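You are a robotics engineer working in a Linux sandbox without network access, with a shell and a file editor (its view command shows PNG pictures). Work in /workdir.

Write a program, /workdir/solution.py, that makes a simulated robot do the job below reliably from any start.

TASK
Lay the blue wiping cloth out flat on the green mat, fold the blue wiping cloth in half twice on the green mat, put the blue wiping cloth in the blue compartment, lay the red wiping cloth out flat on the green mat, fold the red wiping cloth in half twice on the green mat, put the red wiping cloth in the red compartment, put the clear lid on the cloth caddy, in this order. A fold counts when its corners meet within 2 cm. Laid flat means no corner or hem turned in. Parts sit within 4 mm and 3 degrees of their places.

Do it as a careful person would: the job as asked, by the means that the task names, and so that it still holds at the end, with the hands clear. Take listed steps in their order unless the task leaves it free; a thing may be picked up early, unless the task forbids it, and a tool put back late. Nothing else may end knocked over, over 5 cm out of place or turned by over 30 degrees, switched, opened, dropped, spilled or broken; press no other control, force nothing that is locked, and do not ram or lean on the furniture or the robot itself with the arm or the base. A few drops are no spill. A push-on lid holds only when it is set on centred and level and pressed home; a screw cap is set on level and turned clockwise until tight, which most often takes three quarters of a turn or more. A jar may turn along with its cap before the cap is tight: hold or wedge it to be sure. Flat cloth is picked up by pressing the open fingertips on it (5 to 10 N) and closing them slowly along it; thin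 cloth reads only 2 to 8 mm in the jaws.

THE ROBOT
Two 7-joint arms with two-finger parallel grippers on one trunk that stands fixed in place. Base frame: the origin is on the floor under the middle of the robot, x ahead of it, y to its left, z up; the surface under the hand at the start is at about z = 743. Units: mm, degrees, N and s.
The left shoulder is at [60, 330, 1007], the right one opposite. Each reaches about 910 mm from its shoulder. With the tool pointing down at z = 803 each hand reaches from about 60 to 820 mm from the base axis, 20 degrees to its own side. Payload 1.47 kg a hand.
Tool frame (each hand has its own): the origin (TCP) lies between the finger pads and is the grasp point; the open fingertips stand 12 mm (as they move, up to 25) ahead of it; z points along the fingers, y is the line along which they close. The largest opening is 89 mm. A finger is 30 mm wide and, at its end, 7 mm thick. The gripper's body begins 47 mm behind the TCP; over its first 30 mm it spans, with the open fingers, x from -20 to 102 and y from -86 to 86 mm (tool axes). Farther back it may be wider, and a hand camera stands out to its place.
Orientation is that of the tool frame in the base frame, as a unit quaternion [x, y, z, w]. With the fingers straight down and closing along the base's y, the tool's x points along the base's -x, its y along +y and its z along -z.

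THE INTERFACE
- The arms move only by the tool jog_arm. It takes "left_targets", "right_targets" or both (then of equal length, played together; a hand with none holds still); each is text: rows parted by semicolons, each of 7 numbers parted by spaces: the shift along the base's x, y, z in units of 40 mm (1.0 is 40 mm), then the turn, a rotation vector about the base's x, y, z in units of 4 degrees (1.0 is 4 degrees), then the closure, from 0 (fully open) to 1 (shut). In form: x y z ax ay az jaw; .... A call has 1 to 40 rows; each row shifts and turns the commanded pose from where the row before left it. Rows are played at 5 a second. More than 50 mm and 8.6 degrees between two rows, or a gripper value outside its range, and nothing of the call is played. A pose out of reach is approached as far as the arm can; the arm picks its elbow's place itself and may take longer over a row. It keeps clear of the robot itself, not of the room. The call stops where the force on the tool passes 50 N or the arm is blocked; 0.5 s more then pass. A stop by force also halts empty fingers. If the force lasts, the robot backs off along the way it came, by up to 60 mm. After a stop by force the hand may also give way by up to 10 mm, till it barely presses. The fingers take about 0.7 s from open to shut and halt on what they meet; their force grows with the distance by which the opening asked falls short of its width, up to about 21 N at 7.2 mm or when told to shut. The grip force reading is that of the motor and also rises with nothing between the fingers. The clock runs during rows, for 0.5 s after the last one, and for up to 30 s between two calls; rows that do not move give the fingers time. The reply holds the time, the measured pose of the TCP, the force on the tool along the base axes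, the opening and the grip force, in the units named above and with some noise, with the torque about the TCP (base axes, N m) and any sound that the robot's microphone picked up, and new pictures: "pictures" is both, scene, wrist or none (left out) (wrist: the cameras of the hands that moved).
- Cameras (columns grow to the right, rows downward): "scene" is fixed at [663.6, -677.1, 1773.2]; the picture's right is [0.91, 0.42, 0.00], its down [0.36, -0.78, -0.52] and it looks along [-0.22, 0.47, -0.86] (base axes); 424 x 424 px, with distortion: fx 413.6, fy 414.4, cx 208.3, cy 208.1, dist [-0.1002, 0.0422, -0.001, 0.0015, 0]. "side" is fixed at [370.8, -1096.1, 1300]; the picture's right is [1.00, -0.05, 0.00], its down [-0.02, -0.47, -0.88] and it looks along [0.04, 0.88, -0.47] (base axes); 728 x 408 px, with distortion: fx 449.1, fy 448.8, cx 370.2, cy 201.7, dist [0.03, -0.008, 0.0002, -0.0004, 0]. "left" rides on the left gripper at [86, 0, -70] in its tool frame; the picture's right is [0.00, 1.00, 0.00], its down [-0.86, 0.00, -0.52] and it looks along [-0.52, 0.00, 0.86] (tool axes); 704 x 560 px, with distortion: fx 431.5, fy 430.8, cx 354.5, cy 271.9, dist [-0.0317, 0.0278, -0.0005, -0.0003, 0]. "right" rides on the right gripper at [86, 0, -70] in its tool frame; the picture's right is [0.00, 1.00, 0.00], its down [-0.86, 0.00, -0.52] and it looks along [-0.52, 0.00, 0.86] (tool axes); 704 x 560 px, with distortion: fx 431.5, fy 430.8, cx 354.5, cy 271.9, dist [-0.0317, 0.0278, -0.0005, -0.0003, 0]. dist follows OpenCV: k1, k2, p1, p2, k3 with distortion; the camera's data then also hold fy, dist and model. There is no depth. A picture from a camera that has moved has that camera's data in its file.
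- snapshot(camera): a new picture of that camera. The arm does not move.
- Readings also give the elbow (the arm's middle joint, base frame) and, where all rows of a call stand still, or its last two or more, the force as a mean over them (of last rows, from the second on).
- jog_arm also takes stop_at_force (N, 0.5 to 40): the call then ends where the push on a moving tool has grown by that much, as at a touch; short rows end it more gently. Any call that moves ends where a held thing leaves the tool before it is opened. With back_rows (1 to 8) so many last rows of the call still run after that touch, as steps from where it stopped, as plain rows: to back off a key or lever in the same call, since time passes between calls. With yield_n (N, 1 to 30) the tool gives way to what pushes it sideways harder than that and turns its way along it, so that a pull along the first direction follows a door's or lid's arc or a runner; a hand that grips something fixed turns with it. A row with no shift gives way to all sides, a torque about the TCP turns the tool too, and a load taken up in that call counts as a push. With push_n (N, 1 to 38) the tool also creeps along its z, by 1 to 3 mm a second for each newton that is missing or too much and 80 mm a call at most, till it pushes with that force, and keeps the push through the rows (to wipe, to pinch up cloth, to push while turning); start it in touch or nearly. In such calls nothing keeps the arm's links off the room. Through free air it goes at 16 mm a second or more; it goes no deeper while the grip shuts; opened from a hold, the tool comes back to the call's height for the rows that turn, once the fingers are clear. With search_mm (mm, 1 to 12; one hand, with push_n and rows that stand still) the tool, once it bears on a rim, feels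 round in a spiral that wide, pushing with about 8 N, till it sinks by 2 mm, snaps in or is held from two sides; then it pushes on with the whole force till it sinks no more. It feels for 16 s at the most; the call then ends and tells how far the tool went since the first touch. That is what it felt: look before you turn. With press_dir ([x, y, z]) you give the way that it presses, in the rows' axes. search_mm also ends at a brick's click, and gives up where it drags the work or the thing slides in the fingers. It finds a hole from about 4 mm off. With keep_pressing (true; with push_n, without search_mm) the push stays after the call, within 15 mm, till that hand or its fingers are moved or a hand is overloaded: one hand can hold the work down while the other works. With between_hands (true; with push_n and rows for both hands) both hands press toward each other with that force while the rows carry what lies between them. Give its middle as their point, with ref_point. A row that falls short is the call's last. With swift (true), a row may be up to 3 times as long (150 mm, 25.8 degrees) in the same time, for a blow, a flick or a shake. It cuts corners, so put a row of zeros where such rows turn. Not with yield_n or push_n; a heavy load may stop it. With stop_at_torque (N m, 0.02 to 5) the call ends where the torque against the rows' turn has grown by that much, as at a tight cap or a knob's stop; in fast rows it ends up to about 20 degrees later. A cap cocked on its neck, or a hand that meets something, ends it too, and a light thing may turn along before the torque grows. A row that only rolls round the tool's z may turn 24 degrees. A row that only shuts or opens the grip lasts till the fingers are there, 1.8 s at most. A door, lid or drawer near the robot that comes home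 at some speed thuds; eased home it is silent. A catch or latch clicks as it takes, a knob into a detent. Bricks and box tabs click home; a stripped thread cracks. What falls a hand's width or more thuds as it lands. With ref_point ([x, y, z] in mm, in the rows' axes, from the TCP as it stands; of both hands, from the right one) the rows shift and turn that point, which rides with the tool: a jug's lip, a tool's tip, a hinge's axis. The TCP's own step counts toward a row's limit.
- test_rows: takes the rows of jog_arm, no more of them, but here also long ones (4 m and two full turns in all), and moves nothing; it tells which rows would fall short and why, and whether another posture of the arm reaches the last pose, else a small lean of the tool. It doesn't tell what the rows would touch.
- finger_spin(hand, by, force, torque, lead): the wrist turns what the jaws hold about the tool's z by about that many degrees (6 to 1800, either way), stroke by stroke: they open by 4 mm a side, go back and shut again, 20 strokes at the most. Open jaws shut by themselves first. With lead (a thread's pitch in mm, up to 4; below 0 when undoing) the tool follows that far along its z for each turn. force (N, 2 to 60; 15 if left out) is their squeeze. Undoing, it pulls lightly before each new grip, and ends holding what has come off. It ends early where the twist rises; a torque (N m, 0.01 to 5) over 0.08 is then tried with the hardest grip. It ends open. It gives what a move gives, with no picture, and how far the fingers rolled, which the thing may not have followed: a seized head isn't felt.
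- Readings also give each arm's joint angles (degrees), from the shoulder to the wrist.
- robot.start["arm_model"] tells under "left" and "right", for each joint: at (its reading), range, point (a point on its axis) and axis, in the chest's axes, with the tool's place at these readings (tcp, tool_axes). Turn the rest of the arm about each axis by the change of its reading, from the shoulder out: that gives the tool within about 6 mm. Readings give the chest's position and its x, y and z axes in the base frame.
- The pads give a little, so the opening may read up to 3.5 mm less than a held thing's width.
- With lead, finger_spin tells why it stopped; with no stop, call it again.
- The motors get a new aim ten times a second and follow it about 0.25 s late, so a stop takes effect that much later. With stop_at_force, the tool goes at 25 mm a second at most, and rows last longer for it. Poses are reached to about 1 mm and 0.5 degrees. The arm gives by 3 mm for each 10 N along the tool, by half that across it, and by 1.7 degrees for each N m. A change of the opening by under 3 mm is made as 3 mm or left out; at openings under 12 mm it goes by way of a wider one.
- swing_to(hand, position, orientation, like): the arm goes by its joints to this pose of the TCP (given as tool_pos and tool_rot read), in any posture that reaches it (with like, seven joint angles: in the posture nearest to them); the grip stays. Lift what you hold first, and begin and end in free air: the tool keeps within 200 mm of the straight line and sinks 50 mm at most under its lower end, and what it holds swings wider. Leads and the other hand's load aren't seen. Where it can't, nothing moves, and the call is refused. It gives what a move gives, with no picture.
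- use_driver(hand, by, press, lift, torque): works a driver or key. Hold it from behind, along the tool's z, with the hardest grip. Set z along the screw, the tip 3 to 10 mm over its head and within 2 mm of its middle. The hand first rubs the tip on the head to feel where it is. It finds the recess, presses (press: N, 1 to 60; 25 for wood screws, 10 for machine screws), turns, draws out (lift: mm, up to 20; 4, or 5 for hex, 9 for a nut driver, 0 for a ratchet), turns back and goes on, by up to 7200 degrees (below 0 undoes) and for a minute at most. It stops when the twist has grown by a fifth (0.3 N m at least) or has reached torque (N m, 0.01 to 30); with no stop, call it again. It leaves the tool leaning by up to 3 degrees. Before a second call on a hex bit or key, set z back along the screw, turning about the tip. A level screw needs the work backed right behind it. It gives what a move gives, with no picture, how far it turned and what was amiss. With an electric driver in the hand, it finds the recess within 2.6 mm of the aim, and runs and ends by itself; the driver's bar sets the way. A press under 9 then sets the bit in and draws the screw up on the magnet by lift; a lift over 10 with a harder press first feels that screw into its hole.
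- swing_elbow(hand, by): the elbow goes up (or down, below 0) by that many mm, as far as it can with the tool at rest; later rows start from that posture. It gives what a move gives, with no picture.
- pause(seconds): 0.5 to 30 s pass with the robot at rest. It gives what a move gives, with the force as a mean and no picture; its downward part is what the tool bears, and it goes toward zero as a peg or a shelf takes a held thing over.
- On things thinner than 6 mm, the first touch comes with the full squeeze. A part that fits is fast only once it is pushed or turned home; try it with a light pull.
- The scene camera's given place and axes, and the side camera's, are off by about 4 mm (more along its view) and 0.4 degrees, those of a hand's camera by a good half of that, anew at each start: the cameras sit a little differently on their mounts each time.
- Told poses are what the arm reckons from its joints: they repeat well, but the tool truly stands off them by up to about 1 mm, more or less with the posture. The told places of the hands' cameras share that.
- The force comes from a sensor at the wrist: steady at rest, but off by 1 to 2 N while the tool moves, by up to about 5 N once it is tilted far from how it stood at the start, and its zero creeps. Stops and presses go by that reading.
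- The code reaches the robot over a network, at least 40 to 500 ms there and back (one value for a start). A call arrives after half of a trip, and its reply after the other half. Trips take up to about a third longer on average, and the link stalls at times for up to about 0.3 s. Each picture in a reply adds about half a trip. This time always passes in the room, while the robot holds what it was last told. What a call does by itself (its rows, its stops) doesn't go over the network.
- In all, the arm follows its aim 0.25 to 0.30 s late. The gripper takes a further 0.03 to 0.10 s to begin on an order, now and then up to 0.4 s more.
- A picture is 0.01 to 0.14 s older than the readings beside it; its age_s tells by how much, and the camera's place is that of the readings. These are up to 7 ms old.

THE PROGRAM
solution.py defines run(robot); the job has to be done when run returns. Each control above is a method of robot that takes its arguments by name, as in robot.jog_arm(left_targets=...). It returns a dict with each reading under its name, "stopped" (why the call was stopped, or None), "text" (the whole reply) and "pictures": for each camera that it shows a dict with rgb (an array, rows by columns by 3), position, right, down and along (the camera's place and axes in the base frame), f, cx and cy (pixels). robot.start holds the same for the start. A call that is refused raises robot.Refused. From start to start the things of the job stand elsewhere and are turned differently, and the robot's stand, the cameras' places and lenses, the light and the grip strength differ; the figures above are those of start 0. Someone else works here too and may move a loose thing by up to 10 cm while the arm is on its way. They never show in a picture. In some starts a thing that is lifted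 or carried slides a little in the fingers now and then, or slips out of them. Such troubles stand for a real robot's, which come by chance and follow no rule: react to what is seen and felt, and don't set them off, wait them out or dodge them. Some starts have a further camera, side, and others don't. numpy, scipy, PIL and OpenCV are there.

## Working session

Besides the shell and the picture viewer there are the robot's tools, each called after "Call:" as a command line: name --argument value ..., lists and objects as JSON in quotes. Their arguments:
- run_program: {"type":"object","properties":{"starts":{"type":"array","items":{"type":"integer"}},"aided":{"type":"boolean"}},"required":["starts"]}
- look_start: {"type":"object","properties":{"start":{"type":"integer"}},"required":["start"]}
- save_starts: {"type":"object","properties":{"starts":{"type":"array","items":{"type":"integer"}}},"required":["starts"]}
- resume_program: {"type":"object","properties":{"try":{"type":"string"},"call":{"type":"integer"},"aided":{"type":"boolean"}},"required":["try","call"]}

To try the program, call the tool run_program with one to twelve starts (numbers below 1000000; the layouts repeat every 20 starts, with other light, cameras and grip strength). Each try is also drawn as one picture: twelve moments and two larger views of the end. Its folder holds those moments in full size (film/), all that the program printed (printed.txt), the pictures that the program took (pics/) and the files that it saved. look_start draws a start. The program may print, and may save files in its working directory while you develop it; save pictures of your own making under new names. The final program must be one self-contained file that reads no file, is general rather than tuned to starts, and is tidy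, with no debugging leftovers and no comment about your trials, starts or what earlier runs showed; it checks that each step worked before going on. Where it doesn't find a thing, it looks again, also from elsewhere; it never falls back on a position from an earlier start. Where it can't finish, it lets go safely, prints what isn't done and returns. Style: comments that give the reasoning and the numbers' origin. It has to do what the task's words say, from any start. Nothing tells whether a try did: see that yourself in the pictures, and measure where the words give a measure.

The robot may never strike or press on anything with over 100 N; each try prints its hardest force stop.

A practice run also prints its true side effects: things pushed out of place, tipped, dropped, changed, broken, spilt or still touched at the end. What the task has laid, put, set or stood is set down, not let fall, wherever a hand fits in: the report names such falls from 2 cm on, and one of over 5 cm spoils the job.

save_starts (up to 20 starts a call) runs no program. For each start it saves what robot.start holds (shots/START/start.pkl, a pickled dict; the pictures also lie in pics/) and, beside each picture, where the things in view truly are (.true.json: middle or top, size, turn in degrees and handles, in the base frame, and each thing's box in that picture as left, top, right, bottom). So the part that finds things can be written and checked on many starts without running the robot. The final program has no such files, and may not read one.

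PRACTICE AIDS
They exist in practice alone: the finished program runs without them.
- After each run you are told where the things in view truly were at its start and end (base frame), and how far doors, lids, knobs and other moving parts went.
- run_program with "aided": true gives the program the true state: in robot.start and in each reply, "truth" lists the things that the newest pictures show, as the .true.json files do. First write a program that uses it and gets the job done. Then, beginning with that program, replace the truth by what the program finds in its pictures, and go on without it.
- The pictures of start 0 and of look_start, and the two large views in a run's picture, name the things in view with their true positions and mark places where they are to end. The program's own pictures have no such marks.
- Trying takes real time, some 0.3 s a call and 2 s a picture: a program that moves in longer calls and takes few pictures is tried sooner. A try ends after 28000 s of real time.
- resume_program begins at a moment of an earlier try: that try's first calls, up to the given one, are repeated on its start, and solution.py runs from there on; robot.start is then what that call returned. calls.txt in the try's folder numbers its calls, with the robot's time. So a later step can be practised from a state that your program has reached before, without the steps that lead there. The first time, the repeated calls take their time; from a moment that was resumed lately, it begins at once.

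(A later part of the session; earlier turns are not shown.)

```bash
cd /workdir && cat src/a_motion.py src/c_cloth.py
```

```text
"""Lay out, fold twice and stow two wiping cloths, then put the lid on their caddy.

Units are mm, degrees and N, in the base frame. A pose is
[x, y, z of the shut fingertips, yaw, pitch, roll, opening].
"""
import cv2
import numpy as np
from scipy.ndimage import map_coordinates
from scipy.spatial.transform import Rotation

HANDS = ("left", "right")
OTHER = {"left": "right", "right": "left"}
OUTWARD = {"left": 1.0, "right": -1.0}
MAT_Z = 743.0       # top of the mat, as the task gives it
TABLE_Z = 740.0     # the mat is 3 mm thick
TRAVEL_Z = 840.0    # clears the caddy's rim (50 mm) and a crumpled cloth (60 mm)
TIP = 24.5          # shut fingertips ahead of the TCP
CAMERA = np.array([86.0, 0.0, -70.0 - TIP])  # hand camera from the fingertips, tool axes
LOOK_PITCH = 31.2   # the camera leans by this much, so this pitch points it straight down
REACH = 632.0       # shoulder to wrist: the links add up to 649, less a margin
GIVE = 0.33         # mm that the arm gives along the tool for each N
# Yaws that joint 7 allows (its range is 350 degrees, the middle is not at yaw 0).
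YAW_RANGE = {"left": (-15.0, 300.0), "right": (-300.0, 15.0)}
# Side by side the hands point their cameras the same way: facing cameras would meet.
PAIR_YAW = {"left": 90.0, "right": -270.0}


class Trouble(Exception):
    """A step did not work; the caller lets go, looks again and starts it anew."""


class FellShort(Trouble):
    """An arm met a joint's limit or its own body."""


# ---------------------------------------------------------------- geometry

def unit(v):
    v = np.asarray(v, float)
    return v / max(np.linalg.norm(v), 1e-9)


def length(v):
    return float(np.linalg.norm(v))


def across(v):
    """v turned by 90 degrees in the table's plane."""
    return np.array([-v[1], v[0]])


def heading(turn):
    return np.array([np.cos(np.radians(turn)), np.sin(np.radians(turn))])


def pose(xy, z, yaw, opening=0.0, pitch=0.0):
    return np.array([xy[0], xy[1], z, yaw, pitch, 0.0, opening], float)


def changed(p, by=(0, 0, 0), **fields):
    p = np.array(p, float)
    for name, value in fields.items():
        p[("x", "y", "z", "yaw", "pitch", "roll", "opening").index(name)] = value
    p[:3] += by
    return p


FINGERS_DOWN = np.diag([-1.0, 1.0, -1.0])


def orientation(yaw, pitch, roll):
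    return FINGERS_DOWN @ Rotation.from_euler("ZYX", [-yaw, pitch, roll], degrees=True).as_matrix()


def yaw_for(hand, ridge, near):
    """The yaw next to `near` that lays the fingers' width along the line `ridge`."""
    low, high = YAW_RANGE[hand]
    yaws = np.degrees(np.arctan2(ridge[1], ridge[0])) + 180.0 * np.arange(-3, 4)
    yaws = yaws[(yaws >= low) & (yaws <= high)]
    return float(yaws[np.argmin(abs(yaws - near))])


def tip_shortfall(opening):
    """How far open fingertips stand behind shut ones: they swing on 55 mm links."""
    return TIP + 30.0 - np.sqrt(55.0 ** 2 - (opening / 2 - 9.0) ** 2)


def hand_balls(tcp, axes, opening):
    """The hand as balls (centres, radii): fingers, body, camera, its strut, box, wrist."""
    half = opening / 2
    balls = np.array([
        [0, half + 6, 5, 19], [0, -half - 6, 5, 19], [0, half + 22, -40, 22],
        [0, -half - 22, -40, 22], [0, 22, -70, 40], [0, -22, -70, 40], [0, 0, -125, 52],
        [88, 0, -78, 22], [58, 0, -105, 14], [-48, 0, -95, 27], [0, 0, -185, 46],
        [0, 0, -245, 52], [0, 0, -280, 52]], float)
    return tcp + balls[:, :3] @ axes.T, balls[:, 3]


# ---------------------------------------------------------------- motion

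class Arms:
    """Turns poses into jog rows and keeps the two hands off each other."""

    def __init__(self, robot):
        self.robot = robot
        self.reading = dict(robot.start)
        self.shoulder = {h: np.array([60.0, 330.0 * s, 1007.0]) for h, s in zip(HANDS, (1, -1))}
        self.pose, self.aim = {}, {}
        self.camera_error = {h: np.zeros(2) for h in HANDS}  # along the picture's right and down
        for hand in HANDS:
            width = self.width(hand)
            self.pose[hand] = pose((0, 0), 0, 0, width if width > 12 else 0.0)
            self.resync(hand)

    def width(self, hand):
        return self.reading[hand + "_grip_width"]

    def force(self, hand):
        return np.array(self.reading[hand + "_contact_force"], float)

    def axes(self, hand):
        return Rotation.from_quat(self.reading[hand + "_tool_rot"]).as_matrix()

    def tip(self, hand):
        return np.array(self.reading[hand + "_tool_pos"]) + TIP * self.axes(hand)[:, 2]

    def resync(self, hand):
        """After a stop the rows go on from where the hand is, not from where it was sent."""
        axes, force, p = self.axes(hand), self.force(hand), self.pose[hand]
        p[:3] = self.tip(hand) - GIVE / 2 * (force + axes[:, 2] * (force @ axes[:, 2]))
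        turn, p[4], p[5] = Rotation.from_matrix(FINGERS_DOWN @ axes).as_euler("ZYX", degrees=True)
        # Joint 7 reads about -135 at yaw 0; that tells which full turn the yaw is in.
        rough = OUTWARD[hand] * (self.reading[hand + "_joint angles"][6] + 135.0)
        p[3] = rough + (-turn - rough + 180) % 360 - 180
        self.aim[hand] = (p[:3] - TIP * axes[:, 2], axes)

    def stretch_of(self, hand, tip, axes):
        """Shoulder to wrist. The wrist lies 247 behind the TCP and 76 off the tool's axis."""
        v = self.shoulder[hand] - (tip - (TIP + 247.0) * axes[:, 2])
        along = v @ axes[:, 2]
        return np.hypot(along, np.sqrt(max(v @ v - along ** 2, 0.0)) - 76.0)

    def reaches(self, hand, xy):
        """Whether the hand gets to the table there with its fingers straight down."""
        away = length(np.asarray(xy) - self.shoulder[hand][:2])
        return away > 170 and self.stretch_of(hand, np.array([*xy, MAT_Z]), FINGERS_DOWN) <= REACH

    def frame(self, hand, p):
        """TCP and axes of a pose. Beyond the reach, the fingers lean outward to get there."""
        axes = orientation(*p[3:6])
        if self.stretch_of(hand, p[:3], axes) > REACH:
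            hinge = np.cross(unit([*(p[:2] - self.shoulder[hand][:2]), 0]), [0, 0, 1])
            low, high = 0.0, np.radians(50)
            for _ in range(9):
                lean = (low + high) / 2
                leant = Rotation.from_rotvec(hinge * lean).as_matrix() @ axes
                low, high = (lean, high) if self.stretch_of(hand, p[:3], leant) > REACH else (low, lean)
            axes = leant
        return p[:3] - TIP * axes[:, 2], axes

    def gap(self, poses):
        """Free space between the hands; a hand that is not named stays where it is."""
        both = {**self.pose, **poses}
        (a, ra), (b, rb) = (hand_balls(*self.frame(h, both[h]), both[h][6]) for h in HANDS)
        return float((np.linalg.norm(a[:, None] - b, axis=2) - ra[:, None] - rb).min())

    def plan(self, ways, step, hold):
        """Rows (one pose for each hand) through the waypoints, `step` mm apart at most."""
        ways = {h: np.atleast_2d(np.array(w, float)) for h, w in ways.items()}
        rows, at = [], {h: self.pose[h] for h in ways}
        for i in range(max(map(len, ways.values()))):
            to = {h: w[min(i, len(w) - 1)] for h, w in ways.items()}
            count = 1
            for h in ways:
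                lean = [Rotation.from_matrix(self.frame(h, p)[1] @ orientation(*p[3:6]).T)
                        for p in (at[h], to[h])]
                turn = length((to[h] - at[h])[3:6]) + 1.5 * np.degrees((lean[0] * lean[1].inv()).magnitude())
                # A row may be 50 mm and 8.6 degrees long.
                count = max(count, length((to[h] - at[h])[:3]) / step, turn / 8.0)
            count = int(np.ceil(count - 1e-6))
            rows += [{h: at[h] + (to[h] - at[h]) * k / count for h in ways} for k in range(1, count + 1)]
            at = to
        return rows + [at] * hold

    def is_clear(self, rows):
        limit = min(6.0, self.gap({}) - 1.0)
        return all(self.gap(row) >= limit for row in rows)

    def jog_rows(self, rows):
        """Rows as numbers for jog_arm, with the frames they lead to; long ones are split."""
        out, aim = [], dict(self.aim)
        for row in rows:
            goal = {h: self.frame(h, p) for h, p in row.items()}
            steps = {h: (tcp - aim[h][0], Rotation.from_matrix(axes @ aim[h][1].T).as_rotvec(degrees=True))
                     for h, (tcp, axes) in goal.items()}
            parts = int(max(max(length(s) / 49.5, length(t) / 8.5) for s, t in steps.values())) + 1
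            numbers = {h: [*(s / 40 / parts), *(t / 4 / parts), np.clip(1 - row[h][6] / 89, 0, 1)]
                       for h, (s, t) in steps.items()}
            for k in range(1, parts + 1):
                frames = {h: (aim[h][0] + s * k / parts,
                              Rotation.from_rotvec(t * k / parts, degrees=True).as_matrix() @ aim[h][1])
                          for h, (s, t) in steps.items()}
                out.append((row, numbers, frames))
            aim.update(goal)
        return out

    def move(self, ways, step=44.0, hold=0, **options):
        """Play the waypoints of one hand or both. Returns whether a touch ended the call."""
        rows = self.plan(ways, step, hold)
        if not self.is_clear(rows):
            raise Trouble("the hands would touch each other")
        rows = self.jog_rows(rows)
        for first in range(0, len(rows), 40):
            part = rows[first:first + 40]
            targets = {h + "_targets": ";".join(" ".join("%.5f" % v for v in numbers[h])
                                                for _, numbers, _ in part) for h in ways}
            reply = self.robot.jog_arm(**targets, **options)
            self.reading.update(reply)
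            astray = False
            for h in ways:
                self.pose[h], self.aim[h] = part[-1][0][h].copy(), part[-1][2][h]
                turned = np.degrees(Rotation.from_matrix(self.axes(h) @ self.aim[h][1].T).magnitude())
                off = length(self.tip(h) - self.pose[h][:3]) - GIVE * length(self.force(h))
                if reply["stopped"] or off > 6 or turned > 4 or "push_n" in options:
                    self.resync(h)
                    astray = astray or off > 15 or turned > 20
            if reply["stopped"] and "stop_at_force" in options:
                return True
            if reply["stopped"]:
                raise Trouble(reply["stopped"])
            if astray:
                raise FellShort("an arm fell short of its way")
        return False

    def shift(self, hands, by=(0, 0, 0), step=44.0, hold=0, **fields):
        self.move({h: changed(self.pose[h], by, **fields) for h in hands}, step, hold)

    def spin(self, hand, yaw):
        """Turn an empty upright hand on the spot: rows that only roll may be 24 degrees."""
        p = self.pose[hand]
        count = int(abs(yaw - p[3]) / 23) + 1
        rows = [{hand: changed(p, yaw=y)} for y in np.linspace(p[3], yaw, count + 1)[1:]]
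        upright = self.aim[hand][1][2, 2] < -0.9999 and self.frame(hand, p)[1][2, 2] < -0.9999
        if upright and self.is_clear(rows):
            row = "0 0 0 0 0 %.5f %.5f" % ((yaw - p[3]) / count / 4, np.clip(1 - p[6] / 89, 0, 1))
            turn = Rotation.from_euler("z", yaw - p[3], degrees=True).as_matrix()
            self.reading.update(self.robot.jog_arm(**{hand + "_targets": ";".join([row] * count)}))
            self.pose[hand], self.aim[hand] = rows[-1][hand], (self.aim[hand][0], turn @ self.aim[hand][1])
            if self.reading["stopped"] or length(self.axes(hand) - self.aim[hand][1]) > 0.1:
                self.resync(hand)

    def raise_elbows(self, hands=HANDS):
        """To spare a far turned wrist an arm drops its elbow inward, into the other arm's way."""
        for hand in hands:
            self.reading.update(self.robot.swing_elbow(hand=hand, by=250.0))

    def wound_up(self, hand):
        """Whether the arm has drifted toward the limits of its upper arm, forearm or wrist."""
        joints = self.reading[hand + "_joint angles"]
        return abs(joints[2]) > 145 or abs(joints[4]) > 100 or joints[5] < 0

    def unwind(self, hand):
        """Swing an empty hand to its own side, into a posture like that of the start."""
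        if self.pose[hand][2] < 940:
            self.shift([hand], z=950.0)
        try:
            self.reading.update(self.robot.swing_to(
                hand=hand, position=[380.0, 330.0 * OUTWARD[hand], 1010.0], orientation=[0.0, 1.0, 0.0, 0.0],
                like=list(self.robot.start[hand + "_joint angles"])))
        except self.robot.Refused:
            self.raise_elbows([hand])
        self.resync(hand)

    def travel(self, goals):
        """Take empty hands to their goals; an arm that falls short tries on in another posture."""
        for attempt in range(3):
            for h in goals:
                if attempt == 2 or self.wound_up(h):
                    self.unwind(h)
            try:
                return self.travel_once(goals)
            except FellShort:
                if attempt == 2:
                    raise
                self.raise_elbows()

    def travel_once(self, goals):
        """Go over everything on the table, or straight if the goal is close by."""
        low = [h for h in goals if self.pose[h][2] < TRAVEL_Z - 15]
        if low and any(abs(goals[h][3] - self.pose[h][3]) > 110 for h in low):
            self.shift(low, z=TRAVEL_Z)
        for h, goal in goals.items():
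            if abs(goal[3] - self.pose[h][3]) > 110:
                self.spin(h, goal[3])

        def way(h):
            here, goal = self.pose[h], goals[h]
            if length((goal - here)[:4]) < 25:
                return [goal]
            points = [changed(here, z=TRAVEL_Z)] if here[2] < TRAVEL_Z - 15 else []
            return points + ([changed(goal, z=TRAVEL_Z)] if goal[2] < TRAVEL_Z - 15 else []) + [goal]

        if self.is_clear(self.plan({h: way(h) for h in goals}, 46.0, 0)):
            self.move({h: way(h) for h in goals}, 46.0)
            return
        # One after the other, beginning with the hand that has its way free.
        for h in sorted(goals, key=lambda h: not self.is_clear(self.plan({h: way(h)}, 46.0, 0))):
            self.move({h: way(h)}, 46.0)

    def picture(self, camera):
        reply = self.robot.snapshot(camera=camera)
        self.reading.update(reply)
        shot = dict(reply["pictures"][camera])
        if camera in HANDS:
            shot["hand"] = (self.tip(camera), self.axes(camera), self.width(camera))
            shot["position"] = shot["position"] - self.camera_error[camera] @ [shot["right"], shot["down"]]
        return shot


def look_pose(xy, height, yaw):
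    """Puts the hand's camera `height` over xy, looking straight down past open fingers."""
    # The fingers stand in one side of the picture; the shift moves xy away from them.
    xy = np.asarray(xy) + 0.09 * height * np.array([np.cos(np.radians(yaw)), np.sin(np.radians(yaw))])
    tip = np.array([*xy, MAT_Z + height]) - orientation(yaw, LOOK_PITCH, 0) @ CAMERA
    return pose(tip, tip[2], yaw, 89.0, LOOK_PITCH)


# ---------------------------------------------------------------- handling cloth

HELD = 1.0          # shut jaws read 0, a pinch of cloth 1.5 or more
DROP = SIDE - 29    # a cloth hangs this far from pinches at its hem
CLEAR = 14.0        # a hem is carried this much over a ramp's top: dragged the wrong way, it would tuck


def yaw_along(hand, way):
    """The yaw that puts the camera on the side `way`, or the nearest that the wrist allows."""
    low, high = YAW_RANGE[hand]
    middle = (low + high) / 2
    yaw = np.degrees(np.arctan2(-way[1], -way[0]))
    return float(np.clip(middle + (yaw - middle + 180) % 360 - 180, low, high))


def ramp(drop, doubt, shallow=4.0):
    """Travel and height of a hand that lays down a cloth that hangs by drop +- doubt.

    A hem tucks under if the cloth is stood on it. So the way falls by only 1 in `shallow`
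    while the hem may be touching down. It never gets steeper than 1 in 1, for then the
    hand would pay out more cloth than it covers ground, and that makes a pleat.
    """
    rod = drop - doubt
    points = [(0.0, drop + doubt)]
    for z, run in ((rod - 6, shallow), (0.8 * rod - 5, 2.0), (35.0, 1.0), (30.0, 3.0)):
        points.append((points[-1][0] + run * (points[-1][1] - z), z))
    return points


def roll_for(yaw, way, lean):
    """The roll that makes the fingertips trail by `lean` when the hand goes along `way`."""
    return lean * np.sign(np.array([-np.sin(np.radians(yaw)), np.cos(np.radians(yaw))]) @ way)


class Handling:
    """What the hands can do with a cloth: pinch, hang, stretch, lay down, let go, smooth."""

    def __init__(self, arms):
        self.arms = arms

    def touch(self, poses, press):
        """Set the fingertips down on the cloth; returns poses that push by `press` (hand -> N)."""
        arms, down = self.arms, {}
        for h, p in poses.items():
            # Fingertips on cloth stand 2 mm over what it lies on; leaning ones stand on a corner.
            corner = abs(arms.frame(h, p)[1][2, :2]) @ [15, p[6] / 2 + 5]
            down[h] = changed(p, (0, 0, 2 + corner - tip_shortfall(p[6]) - GIVE * press[h]))
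        arms.travel({h: changed(p, (0, 0, 14 + GIVE * press[h])) for h, p in down.items()})
        zero = {h: arms.force(h)[2] for h in poses}
        for _ in range(7):
            arms.move(down, 8.0, hold=1)
            push = {h: arms.force(h)[2] - zero[h] for h in poses}
            down = {h: changed(down[h], (0, 0, GIVE * (f - press[h]) - 0.7 * (f < 1))) for h, f in push.items()}
            if all(max(1.0, 0.8 * press[h] - 1.5) <= f <= press[h] + 6 for h, f in push.items()):
                return down
        raise Trouble("the fingertips do not come to rest on the cloth")

    def pinch(self, holds, opening=36.0, press=4.0, floor=MAT_Z, pitch=0.0, roll=0.0):
        """Press the open fingertips on the cloth, close them along it, and lift a little.

        A narrow, light pinch takes the top layer alone; a wide, firm one takes all layers.
        """
        poses, ways = {h: changed(pose(xy, floor, yaw, opening, pitch), roll=roll) for h, (xy, yaw) in holds.items()}, {}
        for h, p in self.touch(poses, dict.fromkeys(holds, press)).items():
            # Openings under 12 mm go by way of a wider one, so the steps end at 13. The
            # slight turns keep the rows at their pace, and z follows the fingers' swing.
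            widths = [*np.linspace(opening, 13, int(opening / 9)), 0, 0, 0]
            way = [changed(p, (0, 0, tip_shortfall(opening) - tip_shortfall(w)), opening=w,
                           yaw=p[3] + 0.6 * (k % 2)) for k, w in enumerate(widths, 1)]
            ways[h] = way + [changed(way[-1], (0, 0, up)) for up in (8, 20)]
        self.arms.move(ways)
        self.check_holds(holds)

    def check_holds(self, hands):
        for h in hands:
            if self.arms.width(h) < HELD:
                raise Trouble("the %s hand holds no cloth" % h)

    def let_go(self, hands, opening=40.0):
        """Open where the hands are; rise slowly until the fingers are off the cloth."""
        self.arms.move({h: [changed(self.arms.pose[h], (0, 0, up), opening=opening)
                            for up in (1, 2, 10, 90)] for h in hands})

    def spread(self, hands, way):
        """Undo a pinch at a hem: open while pressing, and draw the hem out along `way`."""
        ways = {}
        for h in hands:
            p = changed(self.arms.pose[h], z=MAT_Z + 2 - GIVE * V["spread"])
            # The rear finger all but stands on the cloth, while the front one takes the hem along.
            ways[h] = [p] + [changed(p, (*((w / 2 + V["draw"] * w / 44) * np.asarray(way)), -tip_shortfall(w)), opening=w)
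                             for w in (13.0, 21.0, 29.0, 37.0, 44.0, 44.0)]
            ways[h] += [changed(ways[h][-1], (0, 0, up)) for up in (8, 90)]
        self.arms.move(ways)

    def slip_off(self, hands, way):
        """Let go of a fold with leaning fingers: forward first, or they would flick it back."""
        self.arms.move({h: [changed(self.arms.pose[h], (*(u * np.asarray(way)), up), opening=18.0)
                            for u, up in ((1, 1), (3, 2), (14, 5), (30, 14), (36, 80))] for h in hands})

    def stretch(self):
        """Part the hands until the cloth is taut; returns how far apart they may stay."""
        arms = self.arms
        line = unit((arms.pose["left"] - arms.pose["right"])[:2])
        arms.move({h: changed(arms.pose[h], (*(90 * OUTWARD[h] * line), 30)) for h in HANDS},
                  3.7, stop_at_force=V["pull"])
        self.check_holds(HANDS)
        # The stop comes 0.25 s late, which is about 4 mm for each hand.
        return length((arms.pose["left"] - arms.pose["right"])[:2]) - 8

    def carry_pair(self, middle, z, span, yaws=None, lean=0.0):
        """Lift a cloth by both hands, `span` apart, to hang along y.

        The hands turn with the line between them, unless their yaws are given.
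        """
        arms = self.arms
        left, right = arms.pose["left"][:2], arms.pose["right"][:2]
        here, turn = (left + right) / 2, np.arctan2(*(left - right))
        yaws = yaws or {h: arms.pose[h][3] + np.degrees(turn) for h in HANDS}
        # A camera between the hands needs 200 mm of span and two need 240; else their hands lean apart.
        inward = [h for h in HANDS if abs(yaws[h]) < 180]
        pitch = {h: np.clip(0.6 * (160 + 40 * len(inward) - span), 0, 28) * (h in inward) for h in HANDS}
        ways = {h: [] for h in HANDS}
        for part, rise in ((0.0, 0.08), (0.2, 0.6), (0.45, 0.92), (0.75, 1.0), (1.0, 1.0)):
            line = np.array([np.sin(turn * (1 - part)), np.cos(turn * (1 - part))])
            for h in HANDS:
                p = arms.pose[h]
                to = pose(here + part * (middle - here) + OUTWARD[h] * span / 2 * line, p[2] + rise * (z - p[2]),
                          p[3] + part * (yaws[h] - p[3]), 0.0, min(1.0, 0.5 + rise) * pitch[h])
                ways[h].append(changed(to, roll=part * roll_for(yaws[h], (1, 0), lean)))
        arms.move(ways, 46.0, hold=2)
        self.check_holds(HANDS)

    def lay(self, hands, way, points, land=2.0, step=28.0, back=12.0):
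        """Draw a hanging cloth down along `way` by a ramp of (travel, height) points."""
        arms, way = self.arms, np.asarray(way, float)
        # Going back while landing leaves slack, so that the held part is not pulled under.
        end = points[-1][0]
        points = [*points, (end - back / 3, 22), (end - back * 2 / 3, 16), (end - back, land + 4), (end - back, land)]
        arms.move({h: [changed(arms.pose[h], (*(u * way), 0), z=MAT_Z + z) for u, z in points]
                   for h in hands}, step)
        self.check_holds(hands)

    def stroke(self, hand, start, stroke, pin):
        """Stroke the cloth outward with shut fingertips while the other hand pins it down."""
        arms, other = self.arms, OTHER[hand]
        # The pinning hand comes from its own side and leans that way, to keep the wrists apart.
        poses = {hand: pose(start, MAT_Z + 1, yaw_for(hand, across(stroke), 90 * OUTWARD[hand])),
                 other: pose(pin, MAT_Z + 1, 90 * OUTWARD[other], 0.0, 25.0)}
        ready = {hand: changed(poses[hand], z=TRAVEL_Z),
                 other: changed(poses[other], (0, 190 * OUTWARD[other], 0), z=TRAVEL_Z)}
        arms.travel(ready)
        down = self.touch(poses, {hand: 3.0, other: 9.0})
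        arms.move(down)
        # The stack under the fingertips gets thinner on the way, so the robot keeps the push up.
        arms.move({hand: changed(down[hand], (*stroke, 0))}, 7.0, push_n=V["wipe"])
        arms.move({hand: changed(arms.pose[hand], z=TRAVEL_Z),
                   other: [changed(arms.pose[other], z=MAT_Z + 50), ready[other]]})
```

```bash
cd /workdir && cat src/d_job.py
```

```text
# ---------------------------------------------------------------- the job

LOOK_YAW = {"left": 90.0, "right": -150.0}
V = dict(lean=0.0, shallow=5.0, taut=0.0, step=24.0, bias=0.0, w=60.0, out=2.0, press=10.0, back=0.0, pull=3.5, wipe=4.0,
         spread=4.0, draw=10.0, land=4.0, hands=1, roll=0.0, w1=45.0)
OPEN = 0.72 * SEEN ** 2  # ridges and a pleat cover up a quarter at most; more is a flap


class Job:
    def __init__(self, robot):
        self.robot = robot
        self.arms = Arms(robot)
        self.hands = Handling(self.arms)
        self.mat = None
        self.places = {}

    # ---- looking

    def aside(self, hand):
        """Where a hand waits outside the other's view of the mat."""
        return pose((self.mat[0] - 60, self.mat[1] + 380 * OUTWARD[hand]), 900, self.arms.pose[hand][3], 40.0)

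    def make_room(self, hand):
        """Send the other hand aside if it is not there yet."""
        goal = self.aside(OTHER[hand])
        if length((goal - self.arms.pose[OTHER[hand]])[:3]) > 20:
            self.arms.travel({OTHER[hand]: goal})

    def look(self, hand, xy, height=420.0, alone=False, yaw=None):
        """A top view round xy. The other hand steps aside unless this one moves `alone`."""
        goals = {hand: look_pose(xy, height, LOOK_YAW[hand] if yaw is None else yaw)}
        if not alone:
            goals[OTHER[hand]] = self.aside(OTHER[hand])
        self.arms.travel(goals)
        return TopView(self.arms.picture(hand), xy)

    def mat_from(self, hand, yaw):
        view = self.look(hand, self.mat, yaw=yaw)
        return view.patches(colour_mask(view.rgb, "green"), 15000)[0]

    def find_mat(self):
        guess = np.array([480.0, 0.0])
        views = [TopView(shot, guess, (400, 500)) for shot in self.robot.start["pictures"].values()]
        seen = [p for v in views for p in v.patches(colour_mask(v.rgb, "green"), 15000)]
        self.mat = max(seen, key=lambda p: p.area).centre if seen else guess
        for _ in range(3):
            first, guess = self.mat_from("right", 0.0), self.mat
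            self.mat, _, self.mat_size = first.box()
            if length(self.mat - guess) < 50:
                break
        # A camera's error on its mount turns with the hand, so it cancels between opposite looks.
        second = self.mat_from("right", -180.0)
        self.mat = (self.mat + second.box()[0]) / 2
        for hand, mat in (("right", second), ("left", self.mat_from("left", 0.0))):
            shot = mat.view.shot
            self.arms.camera_error[hand] = np.array([shot["right"], shot["down"]])[:, :2] @ (mat.box()[0] - self.mat)
        # The cloth is worked on a little toward the robot, where both hands reach all of it.
        self.middle = self.mat + [-12.0, np.clip(-0.1 * self.mat[1], -8, 8)]
        self.caddy = self.mat + [0, -300]

    def cloth_in(self, view, colour):
        found = [p for p in view.cloths(colour) if p.area > 6000 and p.centre[1] > self.mat[1] - 200
                 and p.centre[0] > self.mat[0] - 260]
        return min(found, key=lambda p: length(p.centre - self.mat), default=None)

    def find_cloth(self, colour):
        place = self.places.get(colour, self.mat + [0, 300])
        for _ in range(3):
            hand = "left" if place[1] > self.mat[1] + 120 else "right"
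            cloth = self.cloth_in(self.look(hand, place), colour)
            if cloth is None:
                raise Trouble("the %s cloth is not in view" % colour)
            off, place = length(cloth.centre - place), cloth.centre
            centred = off < 150
            self.places[colour] = place
            if cloth.whole and centred or off < 30:
                break
        return cloth

    def held_cloth(self, colour, hand, xy):
        cloth = self.cloth_in(self.look(hand, xy, 380.0, alone=True), colour)
        if cloth is None:
            raise Trouble("the %s cloth is not where it was laid" % colour)
        return cloth

    # ---- laying flat

    def floor(self, xy):
        return MAT_Z if (abs(xy - self.mat) < self.mat_size / 2 + 15).all() else TABLE_Z

    def corner_hold(self, hand, cloth, corner, edge):
        """Place and yaw for a pinch at a corner, its ridge along the edge that leaves by `edge`.

        26 mm in from that edge, the outer fingertip just stands on the hem. As in a pair
        of hands, the left hand has its camera over the edge, the right one away from it.
        """
        side = corner.ahead + corner.behind
        inward = across(edge) * np.sign(across(edge) @ side)
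        spot = cloth.foothold(corner.place + 20 * edge + 26 * inward, edge, 36.0)
        return spot, yaw_along(hand, OUTWARD[hand] * edge)

    def next_hold(self, hand, cloth):
        """The best corner for this hand while the other one holds on, or None."""
        arms, options = self.arms, []
        held = arms.pose[OTHER[hand]][:2]
        for corner in cloth.corners():
            toward = unit(held - corner.place)
            for edge in (corner.ahead, corner.behind):
                spot, yaw = self.corner_hold(hand, cloth, corner, edge)
                # A corner that lies in line with the hands is the one that was just let go.
                fresh = self.released is None or length(spot - self.released) > 70
                if fresh and arms.reaches(hand, spot) and all(
                        arms.gap({hand: pose(spot, MAT_Z + up, yaw, 36.0)}) > 8 for up in (0, 35, 70, 100)):
                    options.append((corner.doubt - edge @ toward + abs(yaw - PAIR_YAW[hand]) / 90, spot, yaw))
        return min(options, key=lambda o: o[0])[1:] if options else None

    def trail(self, colour, cloth):
        """Lift a heap by its best corner in the left hand and draw it out long over the mat."""
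        arms, hands = self.arms, self.hands
        corners = [c for c in cloth.corners() if arms.reaches("left", c.place + 33 * c.inward)]
        if not corners:
            raise Trouble("no corner of the %s cloth is within reach" % colour)
        corner = min(corners, key=lambda c: c.doubt)
        self.make_room("left")
        edge = max((corner.ahead, corner.behind), key=lambda e: abs(e[1]))
        spot = self.corner_hold("left", cloth, corner, edge)[0]
        hands.pinch({"left": (spot, yaw_for("left", edge, 90.0))}, floor=self.floor(spot))
        self.places[colour] = self.middle
        held, spot = arms.pose["left"], self.mat + [0, 40]
        side_look = pose(spot - [45, 250], MAT_Z + 160, -100.0, 89.0, 85.0)
        arms.move({"left": [changed(held, z=MAT_Z + 200), pose(spot, MAT_Z + 375, PAIR_YAW["left"])],
                   "right": [changed(side_look, pitch=50.0), side_look]}, hold=1)
        hands.check_holds(["left"])
        drop = hanging_length(arms.picture("right"), arms.tip("left"), colour, self.mat)
        way, lane = ramp(drop, 18), self.mat + [-90, -160]
        arms.move({"left": pose(lane, MAT_Z + way[0][1] + CLEAR, PAIR_YAW["left"]),
                   "right": pose(lane - [0, 330], MAT_Z + 240, -120.0, 89.0, LOOK_PITCH)}, hold=2)
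        hands.lay(["left"], (0, 1), way, land=8.0, step=34.0)
        return self.held_cloth(colour, "right", arms.pose["left"][:2] - [0, 250])

    def lay_pair(self, way, points, span, yaws=None, step=34.0):
        """Lay a cloth from both hands so that it would lie in the middle of the mat."""
        # The way begins no nearer than 185 mm, where the hands would meet the arms' feet.
        start = max(self.middle[0] + (80 - points[-1][0]) * way, 185.0)
        self.hands.carry_pair(np.array([start, self.middle[1]]), MAT_Z + points[0][1] + CLEAR, span, yaws)
        self.hands.lay(HANDS, (way, 0), points, step=step)

    def unfurl(self, colour, cloth):
        """Open a heap so that a hem lies free.

        Drawn out by one corner, it ends in the opposite one. Laid down from these two it is
        a triangle, whose tip is a third corner; from that and its neighbour it falls open.
        """
        arms, hands = self.arms, self.hands
        cloth, self.released = self.trail(colour, cloth), None
        for hand, way in (("right", 1), ("left", -1), ("right", 1)):
            hold = self.next_hold(hand, cloth)
            if hold is None:
                break
            try:
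                hands.pinch({hand: hold}, press=4.5, floor=self.floor(hold[0]))
            except Trouble:
                if arms.pose[hand][6] > 0 or arms.width(hand) >= HELD:
                    raise
                hold = self.next_hold(hand, self.held_cloth(colour, hand, hold[0] + 0.2 * (hold[0] - arms.pose[OTHER[hand]][:2])))
                if hold is None:
                    break
                hands.pinch({hand: hold}, 44.0, 8.0, self.floor(hold[0]))
            span = hands.stretch()
            print("span %.0f" % span)
            if span < 150:
                raise Trouble("the hands hold the cloth too near together")
            # Pinches at the ends of an edge are 230 apart, those across the cloth 290 or more.
            diagonal = span > 255
            self.lay_pair(way, ramp(172, 24) if diagonal else ramp(DROP - 14, 16), span, PAIR_YAW)
            if not diagonal:
                break
            free = OTHER[hand]
            self.released = arms.pose[free][:2]
            hands.let_go([free])
            arms.raise_elbows([hand])
            cloth = self.held_cloth(colour, free, self.middle + [-20 * way, 40 * OUTWARD[free]])
        hands.let_go([h for h in HANDS if arms.pose[h][6] == 0])

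    def hem_holds(self, cloth):
        """The best two pinches on one hem, and the side (1 far, -1 near) that it has to go to."""
        arms, options = self.arms, []
        for doubt, first, last in cloth.hems():
            edge = unit(last - first)
            spots = [cloth.foothold(end + 20 * s * edge + 26 * across(edge), edge, 36.0, 40)
                     for end, s in ((first, 1), (last, -1))]
            # The cloth has to trail on the side that it lies on now, or the held hem turns over.
            for way in (1, -1):
                spot = dict(zip(("right", "left"), spots[::way]))
                turn = np.degrees(np.arctan2(*(way * edge)))
                if abs(turn) > 105 or not all(arms.reaches(h, spot[h]) for h in HANDS):
                    continue
                for rank, ends in enumerate(((90, -270), (90, -90), (270, -90), (270, -270))):
                    yaws = {h: end - turn for h, end in zip(HANDS, ends)}
                    if (all(YAW_RANGE[h][0] <= yaws[h] <= YAW_RANGE[h][1] for h in HANDS)
                            and arms.gap({h: pose(spot[h], MAT_Z, yaws[h], 36.0) for h in HANDS}) > 10):
                        options.append((doubt + abs(turn) / 45 + rank / 4, {h: (spot[h], yaws[h]) for h in HANDS}, way))
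        return min(options, key=lambda o: o[0])[1:] if options else (None, None)

    def lay_by_hem(self, holds, way):
        """Take a hem by both ends and lay the cloth down anew; the rest falls open."""
        self.hands.pinch(holds, press=5.0, floor=min(self.floor(xy) for xy, _ in holds.values()))
        self.lay_pair(way, ramp(DROP, 9), length(holds["left"][0] - holds["right"][0]) - 1, step=26.0)
        if V["spread"]:
            self.hands.spread(HANDS, (way, 0))
        else:
            self.hands.let_go(HANDS)

    def smooth(self, cloth, way):
        """Stroke out the pleat that the pinches have left along the hem on side `way`."""
        centre, axis, size = cloth.box()
        for hand in HANDS:
            out, side = way * axis, OUTWARD[hand] * across(axis)
            reach_out, reach_side = (cloth.outline - centre) @ out, (cloth.outline - centre) @ side
            wide = reach_side[reach_out > size[0] / 2 - 70].max()
            lane = reach_out[abs(reach_side - wide + 22) < 8]
            if (lane > 0).any() and (lane < 0).any():
                far, near = np.median(lane[lane > 0]), np.median(lane[lane < 0])
                # The stroke is as long as that side is short; beyond that the fingertips slip.
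                short = SEEN - (far - near)
                if short > 6:
                    start = centre + (far - 11) * out + (wide - 21) * side
                    self.hands.stroke(hand, start, min(short + 6, 70) * out, start - 165 * out - 25 * side)

    def on_mat(self, cloth):
        return bool((abs(cloth.outline - self.mat) < self.mat_size / 2 + 3).all())

    def is_flat(self, cloth):
        sides, cut, dent = cloth.measures()
        return cloth.whole and self.on_mat(cloth) and sides.min() > SEEN - 13 and cut < 11 and dent < 14

    def lay_flat(self, colour):
        cloth, misses = self.find_cloth(colour), 0
        for _ in range(8):
            if self.is_flat(cloth):
                return cloth
            holds, way = self.hem_holds(cloth)
            if holds is None or misses > 1:
                self.unfurl(colour, cloth)
                cloth, misses = self.find_cloth(colour), 0
                continue
            self.lay_by_hem(holds, way)
            self.places[colour] = self.middle
            cloth = self.find_cloth(colour)
            misses += cloth.area < OPEN
            for _ in range(2):
                if cloth.area > OPEN and not self.is_flat(cloth):
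                    area = cloth.area
                    self.smooth(cloth, way)
                    cloth = self.find_cloth(colour)
                    if cloth.area < area + 0.01 * SEEN ** 2:
                        break
        if not self.is_flat(cloth):
            raise Trouble("the %s cloth does not come flat" % colour)
        return cloth

    # ---- folding

    def fold_first(self, cloth):
        """Lift the cloth along its middle line, so that the halves hang together, and lay it down."""
        hands = self.hands
        ends = cloth.square()
        left, right = (ends[0] + ends[1]) / 2, (ends[2] + ends[3]) / 2
        line = unit(right - left)
        left, right = (cloth.halfway(p, line) + V["bias"] * across(line) for p in (left + 23 * line, right - 23 * line))
        line = unit(right - left)
        hands.pinch({"left": (left, yaw_along("left", line)), "right": (right, yaw_along("right", line))}, V["w1"], 7.0)
        points = ramp(SIDE / 2 - V["w1"] / 2 + 8, 10, V["shallow"])
        end = np.clip(500, self.mat[0] - 25, self.mat[0] + 55)
        hands.carry_pair(np.array([end - points[-1][0], self.middle[1]]), MAT_Z + points[0][1] + CLEAR,
                         length(right - left) + V["taut"], lean=V["lean"])
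        hands.lay(HANDS, (1, 0), points, land=V["land"] + V["lean"] / 6, step=V["step"], back=V["back"])
        hands.slip_off(HANDS, (1, 0))

    def lay_packet(self, places, drop, pitch=0.0):
        """Lay the halves that hang from the hands (hand -> x, yaw) down toward the caddy."""
        arms, hands, points = self.arms, self.hands, ramp(drop, 13, V["shallow"])
        ways, start = {}, self.mat[1] + points[-1][0] - 75
        for h, (x, yaw) in places.items():
            top = pose((x, start), MAT_Z + points[0][1] + CLEAR, yaw, 0.0, pitch)
            ways[h] = [changed(arms.pose[h], z=top[2]), changed(top, roll=roll_for(yaw, (0, -1), V["lean"]))]
        arms.move(ways, 32.0, hold=3)
        hands.check_holds(places)
        hands.lay(places, (0, -1), points, land=V["land"] + 6 + V["lean"] / 6, step=V["step"], back=V["back"])
        hands.slip_off(places, (0, -1))

    def fold_second(self, cloth):
        """The same across the strip. The hands lean apart to find room so close together."""
        arms, hands = self.arms, self.hands
        ends = cloth.square()
        far, near = (ends[1] + ends[2]) / 2, (ends[0] + ends[3]) / 2
        line = unit(far - near)
        far, near = (cloth.halfway(p, line) + V["bias"] * across(line) for p in (far - 29 * line, near + 29 * line))
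        line, middle, half = unit(far - near), (far + near) / 2, length(far - near) / 2
        drop = SIDE / 2 - V["w"] / 2 + 12
        if V["hands"] == 1:
            hand = "left" if self.mat[1] > 70 else "right"
            self.make_room(hand)
            hands.pinch({hand: (middle, yaw_along(hand, line))}, V["w"], V["press"], MAT_Z + 1)
            self.lay_packet({hand: (middle[0], 180 * OUTWARD[hand])}, drop)
            return
        # The far end goes to the hand whose shoulder is nearer.
        side = dict(zip(HANDS, (1, -1) if self.mat[1] > 20 else (-1, 1)))
        holds = {h: (middle + s * half * line, yaw_along(h, s * line)) for h, s in side.items()}
        arms.travel({h: pose(xy + 70 * side[h] * line, TRAVEL_Z, yaw, V["w"], -20.0) for h, (xy, yaw) in holds.items()})
        hands.pinch(holds, V["w"], V["press"], MAT_Z + 1, -20.0)
        self.lay_packet({h: (middle[0] + s * (half + V["taut"] / 2), yaw_along(h, (s, 0))) for h, s in side.items()}, drop, -24.0)
        arms.move({h: changed(arms.pose[h], (60 * s, 0, 30)) for h, s in side.items()})

    def take_packet(self, cloth):
        """Pinch all layers at the last fold; returns how far the packet will hang."""
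        ends = cloth.square()
        back, hem = (ends[2] + ends[3]) / 2, (ends[0] + ends[1]) / 2
        line = unit(ends[2] - ends[3])
        self.make_room("right")
        yaw = yaw_along("right", line)
        self.hands.pinch({"right": (back + (V["w"] / 2 - V["out"]) * across(line), yaw)},
                         V["w"], V["press"], MAT_Z + 2, roll=roll_for(yaw, (0, -1), V["roll"]))
        return length(hem - back) - V["w"] + V["out"] + 6

    def relay(self, cloth):
        tail = self.take_packet(cloth)
        self.lay_packet({"right": (cloth.centre[0], -180.0)}, tail + 8)

    # ---- stowing

    def find_compartment(self, colour):
        """Centre of a compartment's coloured floor, seen from straight above."""
        place = self.mat + [-95 if colour == "blue" else 85, -305]
        for _ in range(3):
            view = self.look("right", place, 330.0)
            floors = [p for p in view.patches(colour_mask(view.rgb, colour), 15000) if length(p.centre - place) < 180]
            if not floors:
                raise Trouble("the %s compartment is not in view" % colour)
            off, place = length(floors[0].box()[0] - place), floors[0].box()[0]
            if off < 40:
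                return place
        return place

    def stow(self, cloth, place):
        """Take the packet by its last fold and draw it over the rim into the compartment."""
        arms, hands = self.arms, self.hands
        tail = self.take_packet(cloth)
        wall, end = place + [0, 88], tail + 14
        way = [pose(wall - [0, u], MAT_Z + z, -180.0) for u, z in
               ((-55, tail + 35), (0, tail + 12), (0.4 * tail, 46 + 0.35 * tail), (0.8 * tail, 60),
                (end - 6, 42), (end + 4, 24), (end + 4, 11))]
        arms.move({"right": [changed(arms.pose["right"], z=way[0][2]), way[0]]}, 30.0, hold=1)
        hands.check_holds(["right"])
        arms.move({"right": way[1:]}, 16.0)
        hands.check_holds(["right"])
        arms.move({"right": [changed(way[-1], (0, -u, up), opening=20.0) for u, up in ((1, 0), (3, 1), (12, 6), (14, 30), (10, 110))]})

    # ---- the lid

    def locate(self, name, place, finder):
        """What `finder` tells of a rigid thing. Two looks from opposite sides cancel the camera's error."""
        self.make_room("right")
        for shift, height in (((0, 0), 350), ((0, 0), 480), ((130, -60), 480), ((-90, -60), 480), ((0, 120), 480)):
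            finds, aim = [], place + shift
            for _ in range(5):
                # The first look is from the side that the wrist is turned to already.
                yaw = -270.0 if (self.arms.pose["right"][3] < -180) != bool(finds) else -90.0
                self.arms.travel({"right": look_pose(aim, height, yaw)})
                found = finder(self.arms.picture("right"), aim)
                if found is None:
                    break
                centred = height == 350 and length(found[:2] - aim) < (18 if finds else 45)
                finds, aim, height = finds + [found] if centred else [], found[:2], 350
                if len(finds) == 2:
                    return np.mean(finds, 0)
        raise Trouble("the %s is not to be found" % name)

    def feel_down(self, p, lowest):
        """Go down from the pose p to the first touch; returns the fingertips' height there."""
        self.arms.travel({"right": p})
        if not self.arms.move({"right": changed(p, z=lowest)}, 5.0, stop_at_force=4.0):
            return lowest
        return self.arms.tip("right")[2] + tip_shortfall(p[6])

    def take_lid(self, lid, foot):
        """Grip the knob as deep as the lid allows; the lid's foot is no higher than `foot`."""
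        arms = self.arms
        # The fingers close along the lid's length, so that its long ends cannot dip.
        above = pose(lid, foot + 46, lid[2] - 90, 60.0, lid[3])
        top = self.feel_down(above, TABLE_Z)
        # Shutting fingers grow longer, so the tips are set 2 mm over the lid as they will be then.
        arms.move({"right": [changed(above, z=top + 2), changed(above, z=top + 2, opening=0.0)]}, hold=3)
        print('grip', top, arms.width('right'))
        if abs(arms.width("right") - KNOB) > 4:
            raise Trouble("the knob is not in the fingers")

    def set_lid(self, place, foot):
        """Carry the lid low to a place (x, y, turn) and set it down with its foot at that height."""
        arms = self.arms
        held = arms.pose["right"]
        # 16 mm over the rim leave room for a lid that sinks in the fingers.
        over = pose(place, max(RIM_Z + 28, held[2] + 20), place[2] - 90)
        arms.move({"right": [changed(held, z=over[2]), over]}, 30.0, hold=1)
        if abs(arms.width("right") - KNOB) > 4:
            raise Trouble("the lid has slipped")
        over = changed(over, (*(place[:2] - arms.tip("right")[:2]), 0))
        arms.move({"right": changed(over, z=foot + PLATE - 6)}, 3.0, stop_at_force=4.0)
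        print('touch', (arms.tip('right') - [*place[:2], foot + PLATE + 2]).round(1))
        self.release_lid()

    def release_lid(self):
        p = changed(self.arms.pose["right"], z=self.arms.tip("right")[2], opening=60.0)
        self.arms.move({"right": [p, p, p, changed(p, (0, 0, 45))]})

    def jiggle_lid(self, caddy):
        """Push the knob 4 mm each way between loose fingers: the lip drops in as it passes its seat."""
        for turn in (caddy[2], caddy[2] - 90):
            over = pose(caddy, RIM_Z + 50, turn - 90, 60.0)
            self.feel_down(over, RIM_Z + PLATE + 4)
            loose = changed(self.arms.pose["right"], opening=KNOB + 5)
            way = [changed(loose, (*(u * heading(turn)), 0)) for u in (0, 0, 6.5, 6.5, -6.5, -6.5, 0)]
            self.arms.move({"right": way + [changed(loose, opening=60.0), over]}, 4.5)

    def lid_is_home(self, caddy):
        """A lid that is not in its seat has its lip on the rim, 7 mm higher, at one of two opposite corners."""
        corner = 150 * heading(caddy[2]) + 60 * across(heading(caddy[2]))
        tops = [self.feel_down(pose(caddy[:2] + s * corner, RIM_Z + 18, caddy[2] - 90), RIM_Z - 3) for s in (1, -1)]
        self.arms.shift(["right"], z=TRAVEL_Z + 10)
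        print('tops', tops)
        return all(abs(top - SEAT_Z - PLATE) < 3 for top in tops)

    def close_caddy(self):
        place, spare = self.caddy[:2] + [40, -240], None
        for _ in range(7):
            lid = self.locate("lid", place, lid_in)
            print('lid', lid.round(1), _thing(self.arms, 'clear lid'))
            try:
                if spare is not None and (abs(lid[:2] - self.caddy[:2]) < LID - 5).all():
                    # It lies wrong on the caddy, or leans on it: back to the table, to begin anew.
                    self.take_lid(lid, RIM_Z)
                    self.set_lid(spare, TABLE_Z)
                else:
                    spare = lid if spare is None else spare
                    self.caddy = self.locate("caddy", self.caddy[:2], caddy_in)
                    self.take_lid(lid, TABLE_Z)
                    self.set_lid(self.caddy, SEAT_Z)
                    for _ in range(2):
                        if self.lid_is_home(self.caddy):
                            return
                        self.jiggle_lid(self.caddy)
                    if self.lid_is_home(self.caddy):
                        return
            except Trouble:
                fail()
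                self.release_lid()
            place = self.arms.pose["right"][:2].copy()
        raise Trouble("the lid is not on the caddy")

    def recover(self):
        """Set down what the hands hold, over the mat, and open them."""
        arms = self.arms
        holding = [h for h in HANDS if arms.pose[h][6] == 0 and arms.width(h) >= HELD]
        for h in set(HANDS) - set(holding):
            if arms.pose[h][2] < TRAVEL_Z - 15:
                self.hands.let_go([h])
            arms.travel({h: self.aside(h)})
        if holding:
            here = np.mean([arms.pose[h][:3] for h in holding], 0)
            # Going down on a slope draws the cloth out long instead of heaping it up.
            shift = self.middle - here[:2]
            shift += unit(shift) * np.clip(here[2] - MAT_Z - length(shift), 0, 100)
            arms.move({h: changed(arms.pose[h], (*shift, 0), z=MAT_Z + 14, roll=0.0) for h in holding}, 30.0)
            self.hands.let_go(holding)


def hanging_length(shot, top, colour, mat):
    """How far a cloth hangs below the point `top`, in a picture from the side."""
    sideways = unit(np.cross([0, 0, 1], top - shot["position"]))
    down, aside = np.mgrid[0:top[2] - MAT_Z, -130:131].astype(float)
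    points = top + aside[..., None] * sideways - down[..., None] * np.array([0, 0, 1.0])
    rgb = cv2.remap(shot["rgb"], project(shot, points).astype(np.float32), None, cv2.INTER_LINEAR)
    # Only the table round the mat counts as background: beyond it stand other coloured things.
    sight = points - shot["position"]
    behind = shot["position"] + sight * ((MAT_Z - shot["position"][2]) / np.minimum(sight[..., 2:], -1))
    clear = (behind[..., 0] > mat[0] - 225) & (np.linalg.norm(behind[..., :2] - mat, axis=-1) < 640)
    mask = cv2.morphologyEx((colour_mask(rgb, colour) & clear).astype(np.uint8), cv2.MORPH_OPEN, disc(3))
    count, _, stats, _ = cv2.connectedComponentsWithStats(cv2.morphologyEx(mask, cv2.MORPH_CLOSE, disc(11)))
    if count < 2:
        return 200.0  # it ends above that background, and no cloth hangs much shorter
    part = stats[1 + np.argmax(stats[1:, cv2.CC_STAT_AREA])]
    return float(part[cv2.CC_STAT_TOP] + part[cv2.CC_STAT_HEIGHT]) + 4  # the pale hem goes unseen
```

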